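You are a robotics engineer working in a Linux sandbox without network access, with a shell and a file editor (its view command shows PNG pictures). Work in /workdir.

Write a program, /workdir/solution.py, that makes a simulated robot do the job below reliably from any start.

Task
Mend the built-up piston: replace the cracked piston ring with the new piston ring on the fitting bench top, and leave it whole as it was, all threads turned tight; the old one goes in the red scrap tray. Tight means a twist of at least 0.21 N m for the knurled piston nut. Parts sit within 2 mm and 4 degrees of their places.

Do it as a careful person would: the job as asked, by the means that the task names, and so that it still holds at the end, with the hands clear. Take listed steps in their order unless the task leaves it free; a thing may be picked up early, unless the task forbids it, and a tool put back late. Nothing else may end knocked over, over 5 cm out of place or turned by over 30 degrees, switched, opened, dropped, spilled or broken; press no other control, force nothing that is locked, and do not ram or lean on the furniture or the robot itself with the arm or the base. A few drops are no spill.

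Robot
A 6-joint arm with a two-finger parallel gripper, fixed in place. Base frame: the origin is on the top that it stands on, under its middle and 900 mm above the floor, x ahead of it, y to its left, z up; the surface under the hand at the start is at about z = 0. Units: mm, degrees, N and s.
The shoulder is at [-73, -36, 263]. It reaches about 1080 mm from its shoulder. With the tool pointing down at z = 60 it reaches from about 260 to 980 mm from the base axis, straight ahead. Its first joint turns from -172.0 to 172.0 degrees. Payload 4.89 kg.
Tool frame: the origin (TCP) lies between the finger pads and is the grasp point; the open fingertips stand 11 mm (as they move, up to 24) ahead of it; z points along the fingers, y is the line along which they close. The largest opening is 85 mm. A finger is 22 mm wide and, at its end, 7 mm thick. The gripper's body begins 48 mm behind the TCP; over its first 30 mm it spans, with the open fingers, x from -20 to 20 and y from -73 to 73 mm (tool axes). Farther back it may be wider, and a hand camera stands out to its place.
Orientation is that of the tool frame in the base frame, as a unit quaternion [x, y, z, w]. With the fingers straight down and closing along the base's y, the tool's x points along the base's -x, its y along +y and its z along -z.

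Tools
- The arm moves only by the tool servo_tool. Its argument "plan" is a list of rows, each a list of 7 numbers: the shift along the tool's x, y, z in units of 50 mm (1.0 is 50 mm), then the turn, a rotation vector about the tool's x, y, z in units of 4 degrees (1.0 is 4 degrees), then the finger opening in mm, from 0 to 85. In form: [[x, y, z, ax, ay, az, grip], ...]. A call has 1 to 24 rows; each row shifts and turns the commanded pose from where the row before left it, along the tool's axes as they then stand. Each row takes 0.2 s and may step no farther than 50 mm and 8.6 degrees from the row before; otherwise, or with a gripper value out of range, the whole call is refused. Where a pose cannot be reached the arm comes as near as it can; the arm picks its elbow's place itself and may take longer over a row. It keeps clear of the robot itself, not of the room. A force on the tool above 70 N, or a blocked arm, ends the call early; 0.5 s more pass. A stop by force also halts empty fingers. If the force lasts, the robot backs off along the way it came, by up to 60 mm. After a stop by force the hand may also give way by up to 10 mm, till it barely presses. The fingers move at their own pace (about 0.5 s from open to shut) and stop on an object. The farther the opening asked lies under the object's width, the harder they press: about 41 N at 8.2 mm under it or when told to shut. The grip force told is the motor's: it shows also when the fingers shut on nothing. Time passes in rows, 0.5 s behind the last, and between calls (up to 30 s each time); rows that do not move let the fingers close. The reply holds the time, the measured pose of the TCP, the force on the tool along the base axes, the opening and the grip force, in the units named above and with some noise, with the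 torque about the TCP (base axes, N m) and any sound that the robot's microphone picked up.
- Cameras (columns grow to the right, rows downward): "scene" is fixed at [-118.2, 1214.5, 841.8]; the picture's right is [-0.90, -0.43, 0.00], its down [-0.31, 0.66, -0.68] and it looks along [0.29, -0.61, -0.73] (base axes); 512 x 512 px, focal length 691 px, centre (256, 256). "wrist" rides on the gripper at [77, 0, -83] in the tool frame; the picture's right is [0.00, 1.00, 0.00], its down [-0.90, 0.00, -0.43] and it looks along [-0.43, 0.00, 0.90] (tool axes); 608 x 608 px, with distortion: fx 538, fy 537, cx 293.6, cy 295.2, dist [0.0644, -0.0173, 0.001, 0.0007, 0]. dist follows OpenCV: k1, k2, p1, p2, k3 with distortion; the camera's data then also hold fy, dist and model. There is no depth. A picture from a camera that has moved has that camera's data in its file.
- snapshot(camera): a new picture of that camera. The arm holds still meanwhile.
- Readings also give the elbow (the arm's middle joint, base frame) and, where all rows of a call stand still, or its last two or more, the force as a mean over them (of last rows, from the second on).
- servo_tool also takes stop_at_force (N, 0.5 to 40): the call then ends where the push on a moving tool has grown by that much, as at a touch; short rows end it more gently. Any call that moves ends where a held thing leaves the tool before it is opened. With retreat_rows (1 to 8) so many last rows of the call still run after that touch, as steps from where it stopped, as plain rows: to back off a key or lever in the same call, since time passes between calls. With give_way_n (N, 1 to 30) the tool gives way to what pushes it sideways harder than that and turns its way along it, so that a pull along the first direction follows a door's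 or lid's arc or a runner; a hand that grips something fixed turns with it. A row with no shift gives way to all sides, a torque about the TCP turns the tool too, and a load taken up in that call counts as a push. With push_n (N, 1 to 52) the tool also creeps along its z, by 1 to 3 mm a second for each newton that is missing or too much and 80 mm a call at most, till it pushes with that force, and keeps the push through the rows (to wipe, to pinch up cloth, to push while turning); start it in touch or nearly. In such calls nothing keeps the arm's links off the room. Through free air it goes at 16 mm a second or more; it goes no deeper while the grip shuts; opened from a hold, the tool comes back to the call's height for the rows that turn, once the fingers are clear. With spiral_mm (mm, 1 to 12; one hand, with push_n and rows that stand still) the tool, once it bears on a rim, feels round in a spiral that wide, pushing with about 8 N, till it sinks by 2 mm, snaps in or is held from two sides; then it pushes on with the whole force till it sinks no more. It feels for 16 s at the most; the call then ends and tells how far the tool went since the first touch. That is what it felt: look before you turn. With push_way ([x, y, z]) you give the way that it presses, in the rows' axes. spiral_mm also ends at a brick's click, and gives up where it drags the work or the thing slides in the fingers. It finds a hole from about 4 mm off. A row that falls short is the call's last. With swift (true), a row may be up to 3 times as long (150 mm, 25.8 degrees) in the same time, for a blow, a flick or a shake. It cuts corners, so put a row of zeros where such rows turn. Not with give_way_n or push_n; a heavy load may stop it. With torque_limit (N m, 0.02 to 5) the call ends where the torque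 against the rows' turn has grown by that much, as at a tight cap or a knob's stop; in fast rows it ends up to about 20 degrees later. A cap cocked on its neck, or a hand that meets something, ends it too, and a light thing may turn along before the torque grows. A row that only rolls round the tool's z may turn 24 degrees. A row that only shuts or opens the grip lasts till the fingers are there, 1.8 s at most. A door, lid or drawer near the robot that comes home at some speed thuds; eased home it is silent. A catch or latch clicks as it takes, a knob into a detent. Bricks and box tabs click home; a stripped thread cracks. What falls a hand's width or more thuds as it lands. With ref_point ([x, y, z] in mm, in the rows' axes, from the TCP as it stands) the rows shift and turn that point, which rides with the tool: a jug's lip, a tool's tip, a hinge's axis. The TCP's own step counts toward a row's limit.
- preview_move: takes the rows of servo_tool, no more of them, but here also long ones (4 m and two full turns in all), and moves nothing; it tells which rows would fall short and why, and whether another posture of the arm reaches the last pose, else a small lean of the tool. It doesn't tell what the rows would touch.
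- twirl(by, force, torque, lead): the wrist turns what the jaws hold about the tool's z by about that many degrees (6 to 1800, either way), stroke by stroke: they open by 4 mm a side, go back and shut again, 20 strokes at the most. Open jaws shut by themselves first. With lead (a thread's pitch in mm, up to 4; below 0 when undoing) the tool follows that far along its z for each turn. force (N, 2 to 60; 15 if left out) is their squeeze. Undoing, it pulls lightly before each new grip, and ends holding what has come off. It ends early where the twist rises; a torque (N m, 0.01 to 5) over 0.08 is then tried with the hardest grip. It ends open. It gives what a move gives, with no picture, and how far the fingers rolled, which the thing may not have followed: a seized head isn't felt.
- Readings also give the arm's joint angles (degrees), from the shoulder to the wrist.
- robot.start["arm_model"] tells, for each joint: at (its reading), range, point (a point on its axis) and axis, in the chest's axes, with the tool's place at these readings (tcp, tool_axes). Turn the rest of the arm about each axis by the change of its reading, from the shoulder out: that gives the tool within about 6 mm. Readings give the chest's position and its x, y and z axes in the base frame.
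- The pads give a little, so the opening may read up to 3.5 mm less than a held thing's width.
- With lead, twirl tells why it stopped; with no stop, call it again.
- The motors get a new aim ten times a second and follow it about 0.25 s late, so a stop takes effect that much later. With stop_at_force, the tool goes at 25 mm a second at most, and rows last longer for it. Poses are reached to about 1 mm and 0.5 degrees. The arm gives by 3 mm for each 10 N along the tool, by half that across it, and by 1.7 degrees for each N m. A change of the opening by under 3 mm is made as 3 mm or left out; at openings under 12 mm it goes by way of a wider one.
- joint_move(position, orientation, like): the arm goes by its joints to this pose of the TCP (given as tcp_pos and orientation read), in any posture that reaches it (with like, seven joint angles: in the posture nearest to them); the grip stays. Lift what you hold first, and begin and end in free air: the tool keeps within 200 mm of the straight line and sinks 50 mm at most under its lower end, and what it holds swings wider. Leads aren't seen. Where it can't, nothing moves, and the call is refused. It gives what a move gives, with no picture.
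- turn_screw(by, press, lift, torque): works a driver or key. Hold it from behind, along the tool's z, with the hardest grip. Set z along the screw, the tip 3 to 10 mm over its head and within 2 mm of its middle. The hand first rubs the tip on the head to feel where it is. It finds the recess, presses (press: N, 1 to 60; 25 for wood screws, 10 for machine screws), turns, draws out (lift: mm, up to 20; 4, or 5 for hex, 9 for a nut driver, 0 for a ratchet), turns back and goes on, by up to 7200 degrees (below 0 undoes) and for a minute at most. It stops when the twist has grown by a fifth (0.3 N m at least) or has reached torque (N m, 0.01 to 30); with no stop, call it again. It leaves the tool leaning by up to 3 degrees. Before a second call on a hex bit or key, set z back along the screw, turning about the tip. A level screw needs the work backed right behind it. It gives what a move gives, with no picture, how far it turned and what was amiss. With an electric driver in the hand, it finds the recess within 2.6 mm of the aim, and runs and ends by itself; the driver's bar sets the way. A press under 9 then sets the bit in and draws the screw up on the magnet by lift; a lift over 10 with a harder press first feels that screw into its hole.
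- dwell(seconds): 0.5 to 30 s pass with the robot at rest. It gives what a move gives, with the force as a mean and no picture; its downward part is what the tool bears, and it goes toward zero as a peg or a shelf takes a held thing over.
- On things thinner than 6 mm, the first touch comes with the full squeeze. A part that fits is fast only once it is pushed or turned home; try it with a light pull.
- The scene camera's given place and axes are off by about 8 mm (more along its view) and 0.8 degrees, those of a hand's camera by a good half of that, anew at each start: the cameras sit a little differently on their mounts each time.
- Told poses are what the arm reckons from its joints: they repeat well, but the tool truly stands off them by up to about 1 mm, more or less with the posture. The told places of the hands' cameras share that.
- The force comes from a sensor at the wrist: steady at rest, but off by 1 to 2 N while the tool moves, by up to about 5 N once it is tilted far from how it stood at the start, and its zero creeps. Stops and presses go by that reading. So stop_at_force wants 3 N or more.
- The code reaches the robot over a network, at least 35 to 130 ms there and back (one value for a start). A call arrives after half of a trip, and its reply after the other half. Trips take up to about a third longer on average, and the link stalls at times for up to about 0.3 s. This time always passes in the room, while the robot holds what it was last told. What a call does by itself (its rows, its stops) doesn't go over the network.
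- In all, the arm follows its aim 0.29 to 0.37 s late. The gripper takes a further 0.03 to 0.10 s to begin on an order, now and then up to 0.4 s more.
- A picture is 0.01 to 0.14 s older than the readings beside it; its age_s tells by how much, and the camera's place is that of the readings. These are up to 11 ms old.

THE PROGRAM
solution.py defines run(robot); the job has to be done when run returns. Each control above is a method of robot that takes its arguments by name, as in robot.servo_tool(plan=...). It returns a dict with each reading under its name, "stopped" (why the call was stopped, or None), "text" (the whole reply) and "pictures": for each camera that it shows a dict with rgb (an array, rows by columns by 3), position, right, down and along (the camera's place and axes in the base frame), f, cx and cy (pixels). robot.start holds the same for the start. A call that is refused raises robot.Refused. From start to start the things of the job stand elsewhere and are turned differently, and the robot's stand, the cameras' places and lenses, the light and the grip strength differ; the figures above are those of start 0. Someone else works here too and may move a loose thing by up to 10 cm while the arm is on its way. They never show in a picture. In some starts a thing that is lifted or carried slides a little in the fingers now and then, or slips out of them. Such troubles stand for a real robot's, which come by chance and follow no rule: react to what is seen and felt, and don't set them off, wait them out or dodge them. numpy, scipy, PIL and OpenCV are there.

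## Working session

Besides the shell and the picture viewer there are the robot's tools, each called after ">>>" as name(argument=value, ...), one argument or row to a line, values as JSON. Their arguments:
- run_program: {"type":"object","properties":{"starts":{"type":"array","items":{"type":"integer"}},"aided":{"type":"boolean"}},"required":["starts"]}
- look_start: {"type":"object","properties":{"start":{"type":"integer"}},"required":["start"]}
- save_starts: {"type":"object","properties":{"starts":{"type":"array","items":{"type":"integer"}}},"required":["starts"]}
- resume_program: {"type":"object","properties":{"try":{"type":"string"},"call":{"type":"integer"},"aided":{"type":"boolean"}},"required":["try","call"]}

Start 0 reads:
t: 0.0
tcp_pos: [-190.1, 415.6, 325.4]
orientation: [-0.001, 1.0, 0.001, 0.0]
contact_force: [0.0, 0.0, 0.0]
wrist_torque: [0.0, 0.0, 0.0]
gripper_width: 85.1
gripper_force: 0.1
joint angles: [105.0, -1.0, 0.0, 108.9, 108.1, 90.0, 104.9]
elbow: [55.0, -9.2, 688.0]
chest position: [-0.1, -0.1, 262.9]
chest axes: [[1.0, 0.0, 0.0], [0.0, 1.0, 0.0], [0.0, 0.0, 1.0]]
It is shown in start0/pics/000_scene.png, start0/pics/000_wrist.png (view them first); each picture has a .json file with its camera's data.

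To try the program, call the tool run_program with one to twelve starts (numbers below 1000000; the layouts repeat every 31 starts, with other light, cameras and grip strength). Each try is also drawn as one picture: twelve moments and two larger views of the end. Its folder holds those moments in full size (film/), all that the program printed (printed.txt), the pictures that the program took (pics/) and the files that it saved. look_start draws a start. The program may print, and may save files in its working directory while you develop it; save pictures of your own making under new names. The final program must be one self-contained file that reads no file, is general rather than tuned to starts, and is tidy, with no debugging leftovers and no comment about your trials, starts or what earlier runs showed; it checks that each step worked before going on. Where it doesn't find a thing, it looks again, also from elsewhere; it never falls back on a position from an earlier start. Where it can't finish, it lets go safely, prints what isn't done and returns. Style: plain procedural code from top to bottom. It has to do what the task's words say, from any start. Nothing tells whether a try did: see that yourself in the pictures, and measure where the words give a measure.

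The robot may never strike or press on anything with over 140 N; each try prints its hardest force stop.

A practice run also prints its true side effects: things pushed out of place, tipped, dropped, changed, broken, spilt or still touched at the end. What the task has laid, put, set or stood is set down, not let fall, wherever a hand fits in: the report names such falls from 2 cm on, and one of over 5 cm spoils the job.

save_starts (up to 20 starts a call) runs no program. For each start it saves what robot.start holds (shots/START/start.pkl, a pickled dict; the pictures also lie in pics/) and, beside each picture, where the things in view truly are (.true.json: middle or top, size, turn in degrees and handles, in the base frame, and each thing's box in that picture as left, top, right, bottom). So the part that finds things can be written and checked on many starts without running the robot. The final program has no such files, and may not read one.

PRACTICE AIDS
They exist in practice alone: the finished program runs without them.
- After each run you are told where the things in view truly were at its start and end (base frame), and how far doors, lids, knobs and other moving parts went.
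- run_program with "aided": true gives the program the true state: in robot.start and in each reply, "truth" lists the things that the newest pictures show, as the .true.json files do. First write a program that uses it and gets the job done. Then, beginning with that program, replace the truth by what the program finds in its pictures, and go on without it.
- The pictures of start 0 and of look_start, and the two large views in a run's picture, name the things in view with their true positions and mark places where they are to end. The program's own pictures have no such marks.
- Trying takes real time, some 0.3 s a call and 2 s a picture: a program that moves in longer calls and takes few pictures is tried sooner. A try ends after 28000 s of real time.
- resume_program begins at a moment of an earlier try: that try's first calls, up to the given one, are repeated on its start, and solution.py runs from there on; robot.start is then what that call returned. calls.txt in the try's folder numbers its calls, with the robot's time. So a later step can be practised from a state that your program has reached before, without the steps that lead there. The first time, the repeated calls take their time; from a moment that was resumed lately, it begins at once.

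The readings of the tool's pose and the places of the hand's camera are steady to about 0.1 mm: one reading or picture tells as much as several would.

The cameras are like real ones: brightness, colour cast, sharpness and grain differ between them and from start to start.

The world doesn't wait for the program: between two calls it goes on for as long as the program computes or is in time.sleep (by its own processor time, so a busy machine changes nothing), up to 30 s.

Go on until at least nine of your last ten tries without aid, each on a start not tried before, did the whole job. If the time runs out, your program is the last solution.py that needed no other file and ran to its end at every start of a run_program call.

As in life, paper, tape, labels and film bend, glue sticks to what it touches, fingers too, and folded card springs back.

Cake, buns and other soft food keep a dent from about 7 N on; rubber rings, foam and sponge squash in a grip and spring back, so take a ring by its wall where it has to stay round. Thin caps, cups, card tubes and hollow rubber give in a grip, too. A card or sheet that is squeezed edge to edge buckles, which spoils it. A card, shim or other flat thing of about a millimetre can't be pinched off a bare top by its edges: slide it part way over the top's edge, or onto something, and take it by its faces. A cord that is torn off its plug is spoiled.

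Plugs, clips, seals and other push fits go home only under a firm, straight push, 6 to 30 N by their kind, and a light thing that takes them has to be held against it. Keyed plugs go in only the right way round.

```bash
cd /workdir; ls -laR . | head -50; cat start0/pics/*.json; nproc; free -g
```

```text
.:
total 16
drwxr-xr-x  4 agent agent 4096 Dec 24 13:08 .
drwxr-xr-x 22 root  root  4096 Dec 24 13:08 ..
drwxr-xr-x  2 agent agent 4096 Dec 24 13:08 pics
drwxr-xr-x  3 agent agent 4096 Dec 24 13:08 start0

./pics:
total 8
drwxr-xr-x 2 agent agent 4096 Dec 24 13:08 .
drwxr-xr-x 4 agent agent 4096 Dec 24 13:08 ..

./start0:
total 12
drwxr-xr-x 3 agent agent 4096 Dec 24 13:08 .
drwxr-xr-x 4 agent agent 4096 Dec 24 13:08 ..
drwxr-xr-x 2 agent agent 4096 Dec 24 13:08 pics

./start0/pics:
total 896
drwxr-xr-x 2 agent agent   4096 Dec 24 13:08 .
drwxr-xr-x 3 agent agent   4096 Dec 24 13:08 ..
-rw-r--r-- 1 agent agent    197 Jan  1  1970 000_scene.json
-rw-r--r-- 1 agent agent 448030 Jan  1  1970 000_scene.png
-rw-r--r-- 1 agent agent    268 Jan  1  1970 000_wrist.json
-rw-r--r-- 1 agent agent 449526 Jan  1  1970 000_wrist.png
{"position": [-118.2, 1214.5, 841.8], "right": [-0.9032, -0.4293, 0.0], "down": [-0.3144, 0.6615, -0.6809], "along": [0.2923, -0.615, -0.7324], "f": 690.7, "cx": 256.0, "cy": 256.0, "age_s": 0.099}{"position": [-266.0, 415.2, 409.4], "right": [-0.0013, 1.0, 0.0027], "down": [0.903, -0.0001, 0.4298], "along": [0.4298, 0.003, -0.903], "f": 538.0, "cx": 293.6, "cy": 295.2, "fy": 537.0, "dist": [0.0644, -0.0173, 0.001, 0.0007, 0], "model": "radial", "age_s": 0.025}2
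               total        used        free      shared  buff/cache   available
Mem:               3           0           3           0           0           3
Swap:              0           0           0
```

View /workdir/start0/pics/000_scene.png

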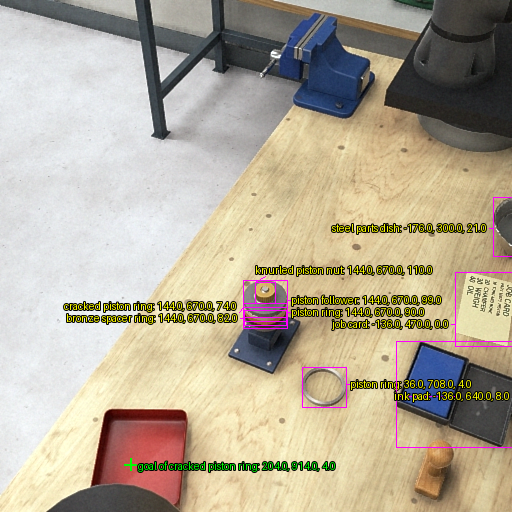

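View /workdir/start0/pics/000_wrist.png

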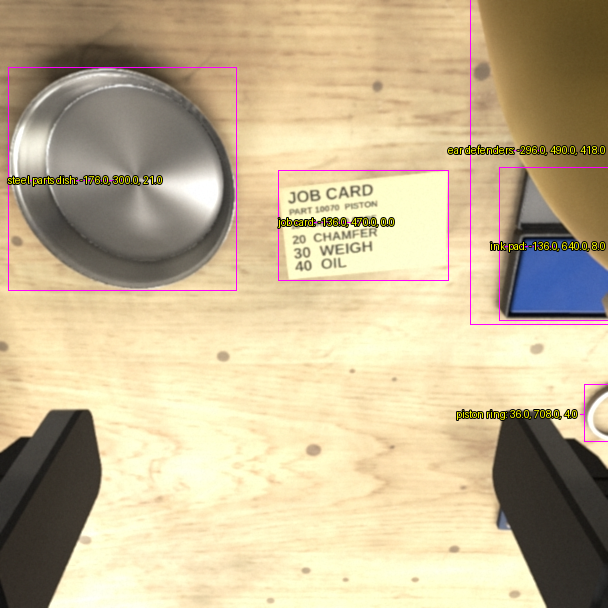

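>>> save_starts(
  starts=[0,1,2,3,4,5,6,7,8,9,10,11,12,13,14,15],
)

```text
shots/0: start.pkl, pics/000_scene.true.json, pics/000_wrist.true.json
shots/1: start.pkl, pics/000_scene.true.json, pics/000_wrist.true.json
shots/2: start.pkl, pics/000_scene.true.json, pics/000_wrist.true.json
shots/3: start.pkl, pics/000_scene.true.json, pics/000_wrist.true.json
shots/4: start.pkl, pics/000_scene.true.json, pics/000_wrist.true.json
shots/5: start.pkl, pics/000_scene.true.json, pics/000_wrist.true.json
shots/6: start.pkl, pics/000_scene.true.json, pics/000_wrist.true.json
shots/7: start.pkl, pics/000_scene.true.json, pics/000_wrist.true.json
shots/8: start.pkl, pics/000_scene.true.json, pics/000_wrist.true.json
shots/9: start.pkl, pics/000_scene.true.json, pics/000_wrist.true.json
shots/10: start.pkl, pics/000_scene.true.json, pics/000_wrist.true.json
shots/11: start.pkl, pics/000_scene.true.json, pics/000_wrist.true.json
shots/12: start.pkl, pics/000_scene.true.json, pics/000_wrist.true.json
shots/13: start.pkl, pics/000_scene.true.json, pics/000_wrist.true.json
shots/14: start.pkl, pics/000_scene.true.json, pics/000_wrist.true.json
shots/15: start.pkl, pics/000_scene.true.json, pics/000_wrist.true.json
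```

```bash
cd /workdir; ls -R shots/0; cat shots/0/pics/000_scene.true.json; echo; cat shots/0/pics/000_wrist.true.json; python3 -c "
import pickle,pprint
d=pickle.load(open('shots/0/start.pkl','rb'))
for k,v in d.items():
    if k=='pictures':
        for c,p in v.items():
            print(c,{a:(b if a!='rgb' else b.shape) for a,b in p.items()})
    else:
        print(k,v)
"; python3 -c "import cv2,scipy,numpy,sys;print(cv2.__version__,scipy.__version__,numpy.__version__,sys.version)"; pip list 2>/dev/null
```

```text
shots/0:
pics
start.pkl

shots/0/pics:
000_scene.json
000_scene.png
000_scene.true.json
000_wrist.json
000_wrist.png
000_wrist.true.json
{"time_s": 0.0, "things": [{"name": "piston ring", "centre": [36.0, 708.0, 4.0], "size": [61.0, 61.0, 7.0], "yaw": 40.0, "tilt": 0, "foot_top_z": [0.0, 7.0], "box": [302, 367, 346, 407]}, {"name": "bronze spacer ring", "centre": [144.0, 670.0, 82.0], "size": [59.0, 59.0, 10.0], "yaw": 90.0, "tilt": 0, "foot_top_z": [77.0, 87.0], "box": [244, 310, 286, 325]}, {"name": "piston ring", "centre": [144.0, 670.0, 90.0], "size": [61.0, 61.0, 7.0], "yaw": 90.0, "tilt": 0, "foot_top_z": [87.0, 94.0], "box": [243, 303, 287, 321]}, {"name": "piston follower", "centre": [144.0, 670.0, 99.0], "size": [60.0, 60.0, 10.0], "yaw": 90.0, "tilt": 0, "foot_top_z": [94.0, 104.0], "box": [243, 280, 287, 317]}, {"name": "knurled piston nut", "centre": [144.0, 670.0, 110.0], "size": [28.0, 27.0, 13.0], "yaw": 90.0, "tilt": 0, "foot_top_z": [104.0, 117.0], "box": [255, 282, 275, 303]}, {"name": "cracked piston ring", "centre": [144.0, 670.0, 74.0], "size": [61.0, 61.0, 7.0], "yaw": 90.0, "tilt": 0, "foot_top_z": [70.0, 77.0], "box": [243, 307, 287, 328]}, {"name": "scrap tray", "top": [204.0, 914.0, 4.0], "size": [124.0, 104.0], "yaw": 115.0},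 {"name": "ear defenders", "centre": [-296.0, 490.0, 418.0], "size": [126.0, 191.0, 82.0], "yaw": -90.0, "tilt": 102, "foot_top_z": [316.0, 520.0], "handles": [[-291.0, 490.0, 511.0]]}, {"name": "steel parts dish", "centre": [-176.0, 300.0, 21.0], "size": [150.0, 146.0, 42.0], "yaw": 90.0, "tilt": 0, "foot_top_z": [0.0, 42.0], "box": [493, 197, 512, 256]}, {"name": "job card", "centre": [-136.0, 470.0, 0.0], "size": [127.0, 76.0, 1.0], "yaw": 96.0, "tilt": 0, "foot_top_z": [0.0, 1.0], "box": [455, 272, 512, 346]}, {"name": "ink pad", "centre": [-136.0, 640.0, 8.0], "size": [110.0, 144.0, 16.0], "yaw": 90.0, "tilt": 0, "foot_top_z": [0.0, 16.0], "box": [396, 341, 512, 447]}]}
{"time_s": 0.0, "things": [{"name": "piston ring", "centre": [36.0, 708.0, 4.0], "size": [61.0, 61.0, 7.0], "yaw": 40.0, "tilt": 0, "foot_top_z": [0.0, 7.0], "box": [584, 384, 612, 441]}, {"name": "bronze spacer ring", "centre": [144.0, 670.0, 82.0], "size": [59.0, 59.0, 10.0], "yaw": 90.0, "tilt": 0, "foot_top_z": [77.0, 87.0]}, {"name": "piston ring", "centre": [144.0, 670.0, 90.0], "size": [61.0, 61.0, 7.0], "yaw": 90.0, "tilt": 0, "foot_top_z": [87.0, 94.0]}, {"name": "piston follower", "centre": [144.0, 670.0, 99.0], "size": [60.0, 60.0, 10.0], "yaw": 90.0, "tilt": 0, "foot_top_z": [94.0, 104.0]}, {"name": "knurled piston nut", "centre": [144.0, 670.0, 110.0], "size": [28.0, 27.0, 13.0], "yaw": 90.0, "tilt": 0, "foot_top_z": [104.0, 117.0]}, {"name": "cracked piston ring", "centre": [144.0, 670.0, 74.0], "size": [61.0, 61.0, 7.0], "yaw": 90.0, "tilt": 0, "foot_top_z": [70.0, 77.0]}, {"name": "scrap tray", "top": [204.0, 914.0, 4.0], "size": [124.0, 104.0], "yaw": 115.0}, {"name": "ear defenders", "centre": [-296.0, 490.0, 418.0], "size": [126.0, 191.0, 82.0], "yaw": -90.0, "tilt": 102, "foot_top_z":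 [316.0, 520.0], "handles": [[-291.0, 490.0, 511.0]], "box": [470, -25, 615, 324]}, {"name": "steel parts dish", "centre": [-176.0, 300.0, 21.0], "size": [150.0, 146.0, 42.0], "yaw": 90.0, "tilt": 0, "foot_top_z": [0.0, 42.0], "box": [8, 67, 236, 290]}, {"name": "job card", "centre": [-136.0, 470.0, 0.0], "size": [127.0, 76.0, 1.0], "yaw": 96.0, "tilt": 0, "foot_top_z": [0.0, 1.0], "box": [278, 170, 448, 280]}, {"name": "ink pad", "centre": [-136.0, 640.0, 8.0], "size": [110.0, 144.0, 16.0], "yaw": 90.0, "tilt": 0, "foot_top_z": [0.0, 16.0], "box": [499, 167, 611, 320]}]}stopped None
text t: 0.0
tcp_pos: [-190.1, 415.6, 325.4]
orientation: [-0.001, 1.0, 0.001, 0.0]
contact_force: [0.0, 0.0, 0.0]
wrist_torque: [0.0, 0.0, 0.0]
gripper_width: 85.1
gripper_force: 0.1
joint angles: [105.0, -1.0, 0.0, 108.9, 108.1, 90.0, 104.9]
elbow: [55.0, -9.2, 688.0]
chest position: [-0.1, -0.1, 262.9]
chest axes: [[1.0, 0.0, 0.0], [0.0, 1.0, 0.0], [0.0, 0.0, 1.0]]
t 0.0
tcp_pos [-190.1, 415.6, 325.4]
orientation [-0.001, 1.0, 0.001, 0.0]
contact_force [0.0, 0.0, 0.0]
wrist_torque [0.0, 0.0, 0.0]
gripper_width 85.1
gripper_force 0.1
joint angles [105.0, -1.0, 0.0, 108.9, 108.1, 90.0, 104.9]
elbow [55.0, -9.2, 688.0]
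chest position [-0.1, -0.1, 262.9]
chest axes [[1.0, 0.0, 0.0], [0.0, 1.0, 0.0], [0.0, 0.0, 1.0]]
scene {'position': array([-118.2, 1214.5,  841.8]), 'right': array([-0.9032, -0.4293,  0.    ]), 'down': array([-0.3144,  0.6615, -0.6809]), 'along': array([ 0.2923, -0.615 , -0.7324]), 'f': 690.7, 'cx': 256.0, 'cy': 256.0, 'age_s': 0.099, 'rgb': (512, 512, 3)}
wrist {'position': array([-266. ,  415.2,  409.4]), 'right': array([-0.0013,  1.    ,  0.0027]), 'down': array([ 9.030e-01, -1.000e-04,  4.298e-01]), 'along': array([ 0.4298,  0.003 , -0.903 ]), 'f': 538.0, 'cx': 293.6, 'cy': 295.2, 'fy': 537.0, 'dist': array([ 0.0644, -0.0173,  0.001 ,  0.0007,  0.    ]), 'model': 'radial', 'age_s': 0.025, 'rgb': (608, 608, 3)}
arm_model {'at': [105.02, -0.99, 0.0, 108.92, 108.08, 90.0, 104.91], 'range': [[-170.0, 170.0], [-95.0, 112.0], [0.0, 0.0], [2.0, 164.0], [-66.0, 273.0], [-170.0, 170.0], [-175.0, 175.0]], 'point': [[60.0, 0.0, 0.0], [-73.3, -35.8, 0.0], [-73.3, -35.8, 0.0], [55.1, -8.9, 425.0], [-41.5, 351.3, 304.3], [-164.2, 318.4, 304.3], [-190.1, 415.2, 204.5]], 'axis': [[0.0, 0.0, 1.0], [-0.9658, -0.2591, 0.0], [0.0, 0.0, 0.0], [-0.9658, -0.2591, 0.0], [0.9658, 0.2591, 0.0], [0.2591, -0.9658, -0.0025], [-0.0006, 0.0024, -1.0]], 'slides': [False, False, False, False, False, False, False], 'tcp': [-190.2, 415.6, 62.5], 'tool_axes': [[-1.0, -0.002, 0.0006], [-0.002, 1.0, 0.0024], [-0.0006, 0.0024, -1.0]]}
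4.12.0 1.16.1 2.3.5 3.13.15 (main, Aug  5 2026, 12:25:43) [GCC 15.3.0]
```

>>> save_starts(
  starts=[16,17,18,19],
)

```text
shots/16: start.pkl, pics/000_scene.true.json, pics/000_wrist.true.json
shots/17: start.pkl, pics/000_scene.true.json, pics/000_wrist.true.json
shots/18: start.pkl, pics/000_scene.true.json, pics/000_wrist.true.json
shots/19: start.pkl, pics/000_scene.true.json, pics/000_wrist.true.json
```

```bash
cd /workdir; cat > mont.py <<'E'
import sys,cv2,numpy as np
def mont(files,out,cols,size=None,label=True):
    ims=[]
    for f in files:
        im=cv2.imread(f)
        if size: im=cv2.resize(im,(size,int(size*im.shape[0]/im.shape[1])),interpolation=cv2.INTER_AREA)
        if label: cv2.putText(im,f[-28:],(3,14),0,0.45,(0,255,0),1)
        ims.append(im)
    h=max(i.shape[0] for i in ims);w=max(i.shape[1] for i in ims)
    rows=(len(ims)+cols-1)//cols
    M=np.zeros((rows*h,cols*w,3),np.uint8)
    for k,i in enumerate(ims):
        M[k//cols*h:k//cols*h+i.shape[0],k%cols*w:k%cols*w+i.shape[1]]=i
    cv2.imwrite(out,M)
if __name__=='__main__':
    mont(sys.argv[4:],sys.argv[1],int(sys.argv[2]),int(sys.argv[3]) or None)
E
mkdir -p v; python3 mont.py v/s1.png 4 0 shots/{0..11}/pics/000_scene.png;python3 mont.py v/s2.png 4 0 shots/{12..19}/pics/000_scene.png; python3 mont.py v/w1.png 5 380 shots/{0..19}/pics/000_wrist.png
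python3 - <<'E'
import json,pickle,numpy as np
for s in range(20):
    d=pickle.load(open(f'shots/{s}/start.pkl','rb'))
    print('==',s,d['tcp_pos'],d['orientation'],d['joint angles'],'cam',d['pictures']['scene']['position'],d['pictures']['scene']['f'], d['chest position'])
    th={}
    for c in ('scene','wrist'):
        for t in json.load(open(f'shots/{s}/pics/000_{c}.true.json'))['things']:
            th[(t['name'],tuple(t.get('centre',t.get('top'))))]=t
    for t in th.values():
        print('   ',t['name'],t.get('centre',t.get('top')),t['size'],t['yaw'],t.get('foot_top_z'))
E
```

```text
== 0 [-190.1, 415.6, 325.4] [-0.001, 1.0, 0.001, 0.0] [105.0, -1.0, 0.0, 108.9, 108.1, 90.0, 104.9] cam [-118.2 1214.5  841.8] 690.7 [-0.1, -0.1, 262.9]
    piston ring [36.0, 708.0, 4.0] [61.0, 61.0, 7.0] 40.0 [0.0, 7.0]
    bronze spacer ring [144.0, 670.0, 82.0] [59.0, 59.0, 10.0] 90.0 [77.0, 87.0]
    piston ring [144.0, 670.0, 90.0] [61.0, 61.0, 7.0] 90.0 [87.0, 94.0]
    piston follower [144.0, 670.0, 99.0] [60.0, 60.0, 10.0] 90.0 [94.0, 104.0]
    knurled piston nut [144.0, 670.0, 110.0] [28.0, 27.0, 13.0] 90.0 [104.0, 117.0]
    cracked piston ring [144.0, 670.0, 74.0] [61.0, 61.0, 7.0] 90.0 [70.0, 77.0]
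    scrap tray [204.0, 914.0, 4.0] [124.0, 104.0] 115.0 None
    ear defenders [-296.0, 490.0, 418.0] [126.0, 191.0, 82.0] -90.0 [316.0, 520.0]
    steel parts dish [-176.0, 300.0, 21.0] [150.0, 146.0, 42.0] 90.0 [0.0, 42.0]
    job card [-136.0, 470.0, 0.0] [127.0, 76.0, 1.0] 96.0 [0.0, 1.0]
    ink pad [-136.0, 640.0, 8.0] [110.0, 144.0, 16.0] 90.0 [0.0, 16.0]
== 1 [150.7, 562.7, 373.7] [0.0, 1.0, 0.0, 0.0] [67.2, 9.2, 0.0, 90.6, 99.8, 90.0, 67.2] cam [742.2 804.4 728.6] 608.2 [-0.0, 0.0, 263.0]
    piston ring [74.0, 366.0, 4.0] [61.0, 61.0, 7.0] 53.0 [0.0, 7.0]
    bronze spacer ring [94.0, 570.0, 82.0] [59.0, 59.0, 10.0] 90.0 [77.0, 87.0]
    piston ring [94.0, 570.0, 90.0] [61.0, 61.0, 7.0] 90.0 [87.0, 94.0]
    piston follower [94.0, 570.0, 99.0] [60.0, 60.0, 10.0] 90.0 [94.0, 104.0]
    knurled piston nut [94.0, 570.0, 110.0] [28.0, 27.0, 13.0] 90.0 [104.0, 117.0]
    cracked piston ring [94.0, 570.0, 74.0] [61.0, 61.0, 7.0] 90.0 [70.0, 77.0]
    scrap tray [154.0, 784.0, 4.0] [124.0, 104.0] 106.0 None
    red scrap tray [154.0, 784.0, 13.0] [130.0, 110.0, 26.0] 106.0 [0.0, 26.0]
== 2 [517.0, 173.6, 371.1] [0.0, 1.0, 0.0, 0.0] [4.9, -2.0, 0.0, 103.0, 101.0, 90.0, 4.9] cam [ 662.8 -662.7  765.8] 574.8 [-0.1, -0.0, 263.1]
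    piston ring [572.0, -45.0, 4.0] [61.0, 61.0, 7.0] -114.0 [0.0, 7.0]
    bronze spacer ring [670.0, -144.0, 82.0] [59.0, 59.0, 10.0] 0.0 [77.0, 87.0]
    piston ring [670.0, -144.0, 90.0] [61.0, 61.0, 7.0] 0.0 [87.0, 94.0]
    piston follower [670.0, -144.0, 99.0] [60.0, 60.0, 10.0] 0.0 [94.0, 104.0]
    knurled piston nut [670.0, -144.0, 110.0] [28.0, 27.0, 13.0] 0.0 [104.0, 117.0]
    cracked piston ring [670.0, -144.0, 74.0] [61.0, 61.0, 7.0] 0.0 [70.0, 77.0]
    scrap tray [865.0, -214.0, 4.0] [124.0, 104.0] -37.0 None
    pipe wrench [770.0, 303.0, 341.0] [338.0, 79.0, 30.0] -71.0 [171.0, 511.0]
    job card [470.0, 136.0, 0.0] [127.0, 76.0, 1.0] 6.0 [0.0, 1.0]
    ink pad [640.0, 136.0, 8.0] [110.0, 144.0, 16.0] 0.0 [0.0, 16.0]
    steel parts dish [300.0, 176.0, 21.0] [150.0, 146.0, 42.0] 0.0 [0.0, 42.0]
    rubber stamp [770.0, 136.0, 39.0] [62.0, 32.0, 78.0] 0.0 [0.0, 78.0]
== 3 [527.9, -137.7, 344.5] [0.0, 1.0, 0.0, 0.0] [-32.3, -1.3, 0.0, 106.3, 105.0, 90.0, -32.3] cam [ 355.4 -570.1  815.9] 603.4 [0.1, 0.0, 263.0]
    piston ring [645.0, -238.0, 4.0] [61.0, 61.0, 7.0] -15.0 [0.0, 7.0]
    bronze spacer ring [620.0, -144.0, 82.0] [59.0, 59.0, 10.0] 0.0 [77.0, 87.0]
    piston ring [620.0, -144.0, 90.0] [61.0, 61.0, 7.0] 0.0 [87.0, 94.0]
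    piston follower [620.0, -144.0, 99.0] [60.0, 60.0, 10.0] 0.0 [94.0, 104.0]
    knurled piston nut [620.0, -144.0, 110.0] [28.0, 27.0, 13.0] 0.0 [104.0, 117.0]
    cracked piston ring [620.0, -144.0, 74.0] [61.0, 61.0, 7.0] 0.0 [70.0, 77.0]
    scrap tray [802.0, -249.0, 4.0] [124.0, 104.0] 8.0 None
    ink pad [590.0, 136.0, 8.0] [110.0, 144.0, 16.0] 0.0 [0.0, 16.0]
    red scrap tray [802.0, -249.0, 13.0] [130.0, 110.0, 26.0] 8.0 [0.0, 26.0]
== 4 [132.6, 412.5, 383.6] [0.0, 1.0, 0.0, 0.0] [61.3, -12.5, 0.0, 110.2, 97.6, 90.0, 61.3] cam [783.  161.4 330.8] 689.9 [-0.4, 0.6, 263.0]
    piston ring [257.0, 612.0, 4.0] [61.0, 61.0, 7.0] 107.0 [0.0, 7.0]
    bronze spacer ring [144.0, 621.0, 82.0] [59.0, 59.0, 10.0] 90.0 [77.0, 87.0]
    piston ring [144.0, 621.0, 90.0] [61.0, 61.0, 7.0] 90.0 [87.0, 94.0]
    piston follower [144.0, 621.0, 99.0] [60.0, 60.0, 10.0] 90.0 [94.0, 104.0]
    knurled piston nut [144.0, 621.0, 110.0] [28.0, 27.0, 13.0] 90.0 [104.0, 117.0]
    cracked piston ring [144.0, 621.0, 73.0] [61.0, 61.0, 7.0] 90.0 [70.0, 77.0]
    scrap tray [227.0, 767.0, 4.0] [124.0, 104.0] 82.0 None
    ear defenders [-296.0, 441.0, 418.0] [126.0, 191.0, 82.0] -90.0 [316.0, 520.0]
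== 5 [-214.4, 322.9, 324.1] [0.0, 1.0, 0.0, 0.0] [111.9, -9.8, 0.0, 117.0, 107.2, 90.0, 111.9] cam [625.7 785.3 657.8] 548.8 [-0.2, 0.2, 263.0]
    piston ring [193.0, 460.0, 4.0] [61.0, 61.0, 7.0] 55.0 [0.0, 7.0]
    bronze spacer ring [94.0, 570.0, 82.0] [59.0, 59.0, 10.0] 90.0 [77.0, 87.0]
    piston ring [94.0, 570.0, 90.0] [61.0, 61.0, 7.0] 90.0 [87.0, 94.0]
    piston follower [94.0, 570.0, 99.0] [60.0, 60.0, 10.0] 90.0 [94.0, 104.0]
    knurled piston nut [94.0, 570.0, 110.0] [28.0, 27.0, 13.0] 90.0 [104.0, 117.0]
    cracked piston ring [94.0, 570.0, 74.0] [61.0, 61.0, 7.0] 90.0 [70.0, 77.0]
    scrap tray [16.0, 733.0, 4.0] [124.0, 104.0] 69.0 None
    ear defenders [-346.0, 390.0, 418.0] [126.0, 191.0, 82.0] -90.0 [316.0, 520.0]
    flat screwdriver [-358.0, 111.0, 404.0] [214.0, 34.0, 31.0] 142.0 [296.0, 511.0]
    job card [-186.0, 370.0, 0.0] [127.0, 76.0, 1.0] 96.0 [0.0, 1.0]
    steel parts dish [-226.0, 200.0, 21.0] [150.0, 146.0, 42.0] 90.0 [0.0, 42.0]
    pipe wrench [-353.0, 670.0, 341.0] [338.0, 79.0, 30.0] 19.0 [171.0, 511.0]
    ink pad [-186.0, 540.0, 8.0] [110.0, 144.0, 16.0] 90.0 [0.0, 16.0]
== 6 [597.5, -13.3, 373.7] [0.0, 1.0, 0.0, 0.0] [-16.0, 5.0, 0.0, 95.4, 100.4, 90.0, -16.0] cam [2080.2 -272.6  583.2] 703.4 [-1.5, 1.3, 263.1]
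    piston ring [429.0, 266.0, 4.0] [61.0, 61.0, 7.0] 160.0 [0.0, 7.0]
    bronze spacer ring [574.0, 303.0, 82.0] [59.0, 59.0, 10.0] 45.0 [77.0, 87.0]
    piston ring [574.0, 303.0, 91.0] [61.0, 61.0, 7.0] 45.0 [87.0, 94.0]
    piston follower [574.0, 303.0, 99.0] [60.0, 60.0, 10.0] 45.0 [94.0, 104.0]
    knurled piston nut [574.0, 303.0, 110.0] [28.0, 27.0, 13.0] 45.0 [104.0, 117.0]
    cracked piston ring [574.0, 303.0, 74.0] [61.0, 61.0, 7.0] 45.0 [70.0, 77.0]
== 7 [-209.5, 396.2, 315.6] [-0.002, 1.0, -0.001, 0.0] [107.9, -1.3, 0.0, 110.7, 109.2, 89.9, 107.7] cam [712.9 552.5 653.2] 494.9 [-0.5, 0.2, 262.8]
    piston ring [205.0, 408.0, 4.0] [61.0, 61.0, 7.0] 177.0 [0.0, 7.0]
    bronze spacer ring [94.0, 570.0, 82.0] [59.0, 59.0, 10.0] 90.0 [77.0, 87.0]
    piston ring [94.0, 570.0, 90.0] [61.0, 61.0, 7.0] 90.0 [87.0, 94.0]
    piston follower [94.0, 570.0, 99.0] [60.0, 60.0, 10.0] 90.0 [94.0, 104.0]
    knurled piston nut [94.0, 570.0, 110.0] [28.0, 27.0, 13.0] 90.0 [104.0, 117.0]
    cracked piston ring [94.0, 570.0, 74.0] [61.0, 61.0, 7.0] 90.0 [70.0, 77.0]
    scrap tray [157.0, 736.0, 4.0] [124.0, 104.0] 96.0 None
    ear defenders [-347.0, 390.0, 418.0] [126.0, 191.0, 82.0] -90.0 [316.0, 520.0]
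    pipe wrench [-354.0, 670.0, 341.0] [338.0, 79.0, 30.0] 19.0 [171.0, 511.0]
    job card [-186.0, 370.0, 0.0] [127.0, 76.0, 1.0] 96.0 [0.0, 1.0]
    flat screwdriver [-358.0, 111.0, 404.0] [214.0, 34.0, 31.0] 142.0 [296.0, 511.0]
    ink pad [-186.0, 540.0, 8.0] [110.0, 144.0, 16.0] 90.0 [0.0, 16.0]
    steel parts dish [-226.0, 200.0, 21.0] [150.0, 146.0, 42.0] 90.0 [0.0, 42.0]
    rubber stamp [-186.0, 670.0, 39.0] [62.0, 32.0, 78.0] 90.0 [0.0, 78.0]
== 8 [-17.1, 582.5, 327.6] [0.0, 1.0, 0.0, 0.001] [84.4, 12.9, 0.0, 93.0, 105.9, 90.1, 84.4] cam [712.  426.  687.5] 622.4 [0.1, -0.2, 262.9]
    piston ring [133.0, 557.0, 4.0] [61.0, 61.0, 7.0] 162.0 [0.0, 7.0]
    bronze spacer ring [94.0, 670.0, 82.0] [59.0, 59.0, 10.0] 90.0 [77.0, 87.0]
    piston ring [94.0, 670.0, 90.0] [61.0, 61.0, 7.0] 90.0 [87.0, 94.0]
    piston follower [94.0, 670.0, 99.0] [60.0, 60.0, 10.0] 90.0 [94.0, 104.0]
    knurled piston nut [94.0, 670.0, 110.0] [28.0, 27.0, 13.0] 90.0 [104.0, 117.0]
    cracked piston ring [94.0, 670.0, 74.0] [61.0, 61.0, 7.0] 90.0 [70.0, 77.0]
    scrap tray [31.0, 849.0, 4.0] [124.0, 104.0] 62.0 None
    ear defenders [-346.0, 490.0, 418.0] [126.0, 191.0, 82.0] -90.0 [316.0, 520.0]
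    ink pad [-186.0, 640.0, 8.0] [110.0, 144.0, 16.0] 90.0 [0.0, 16.0]
    pipe wrench [-353.0, 770.0, 341.0] [338.0, 79.0, 30.0] 19.0 [171.0, 511.0]
    job card [-186.0, 470.0, 0.0] [127.0, 76.0, 1.0] 96.0 [0.0, 1.0]
    rubber stamp [-186.0, 770.0, 39.0] [62.0, 32.0, 78.0] 90.0 [0.0, 78.0]
    red scrap tray [31.0, 849.0, 13.0] [130.0, 110.0, 26.0] 62.0 [0.0, 26.0]
== 9 [181.4, 477.6, 394.5] [0.0, 1.0, -0.002, -0.001] [59.9, -1.8, 0.0, 99.2, 97.2, 90.0, 60.0] cam [797.2 655.  690.2] 652.2 [-0.2, -0.4, 263.0]
    piston ring [244.0, 554.0, 3.0] [61.0, 61.0, 7.0] 179.0 [0.0, 7.0]
    bronze spacer ring [144.0, 570.0, 82.0] [59.0, 59.0, 10.0] 90.0 [77.0, 87.0]
    piston ring [144.0, 570.0, 90.0] [61.0, 61.0, 7.0] 90.0 [87.0, 94.0]
    piston follower [144.0, 570.0, 99.0] [60.0, 60.0, 10.0] 90.0 [94.0, 104.0]
    knurled piston nut [144.0, 570.0, 110.0] [28.0, 27.0, 13.0] 90.0 [104.0, 117.0]
    cracked piston ring [144.0, 570.0, 73.0] [61.0, 61.0, 7.0] 90.0 [70.0, 77.0]
    scrap tray [100.0, 793.0, 4.0] [124.0, 104.0] 83.0 None
== 10 [-206.0, 392.0, 312.3] [-0.001, 1.0, -0.001, -0.002] [107.6, -1.9, 0.0, 111.8, 109.9, 89.8, 107.6] cam [ 497.5 1123.2  667.5] 634.0 [0.0, 0.0, 263.0]
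    piston ring [197.0, 676.0, 4.0] [61.0, 61.0, 7.0] 1.0 [0.0, 7.0]
    bronze spacer ring [94.0, 720.0, 82.0] [59.0, 59.0, 10.0] 90.0 [77.0, 87.0]
    piston ring [94.0, 720.0, 90.0] [61.0, 61.0, 7.0] 90.0 [87.0, 94.0]
    piston follower [94.0, 720.0, 99.0] [60.0, 60.0, 10.0] 90.0 [94.0, 104.0]
    knurled piston nut [94.0, 720.0, 110.0] [28.0, 27.0, 13.0] 90.0 [104.0, 117.0]
    cracked piston ring [94.0, 720.0, 74.0] [61.0, 61.0, 7.0] 90.0 [70.0, 77.0]
    scrap tray [-2.0, 890.0, 4.0] [124.0, 104.0] 97.0 None
    ear defenders [-346.0, 540.0, 418.0] [126.0, 191.0, 82.0] -90.0 [316.0, 520.0]
    steel parts dish [-226.0, 350.0, 21.0] [150.0, 146.0, 42.0] 90.0 [0.0, 42.0]
    job card [-186.0, 520.0, 0.0] [127.0, 76.0, 1.0] 96.0 [0.0, 1.0]
    ink pad [-186.0, 690.0, 8.0] [110.0, 144.0, 16.0] 90.0 [0.0, 16.0]
== 11 [474.0, -17.3, 343.3] [0.0, 1.0, 0.001, -0.001] [-21.4, -11.7, 0.0, 115.6, 103.7, 90.0, -21.4] cam [1179.4  373.8  800.8] 604.1 [-1.4, 1.5, 262.9]
    piston ring [526.0, 81.0, 4.0] [61.0, 61.0, 7.0] -117.0 [0.0, 7.0]
    bronze spacer ring [574.0, 303.0, 82.0] [59.0, 59.0, 10.0] 45.0 [77.0, 87.0]
    piston ring [574.0, 303.0, 91.0] [61.0, 61.0, 7.0] 45.0 [87.0, 94.0]
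    piston follower [574.0, 303.0, 99.0] [60.0, 60.0, 10.0] 45.0 [94.0, 104.0]
    knurled piston nut [574.0, 303.0, 110.0] [28.0, 27.0, 13.0] 45.0 [104.0, 117.0]
    cracked piston ring [574.0, 303.0, 74.0] [61.0, 61.0, 7.0] 45.0 [70.0, 77.0]
    scrap tray [759.0, 454.0, 4.0] [124.0, 104.0] 52.0 NoneTraceback (most recent call last):
  File "<stdin>", line 10, in <module>
KeyError: 'size'
```

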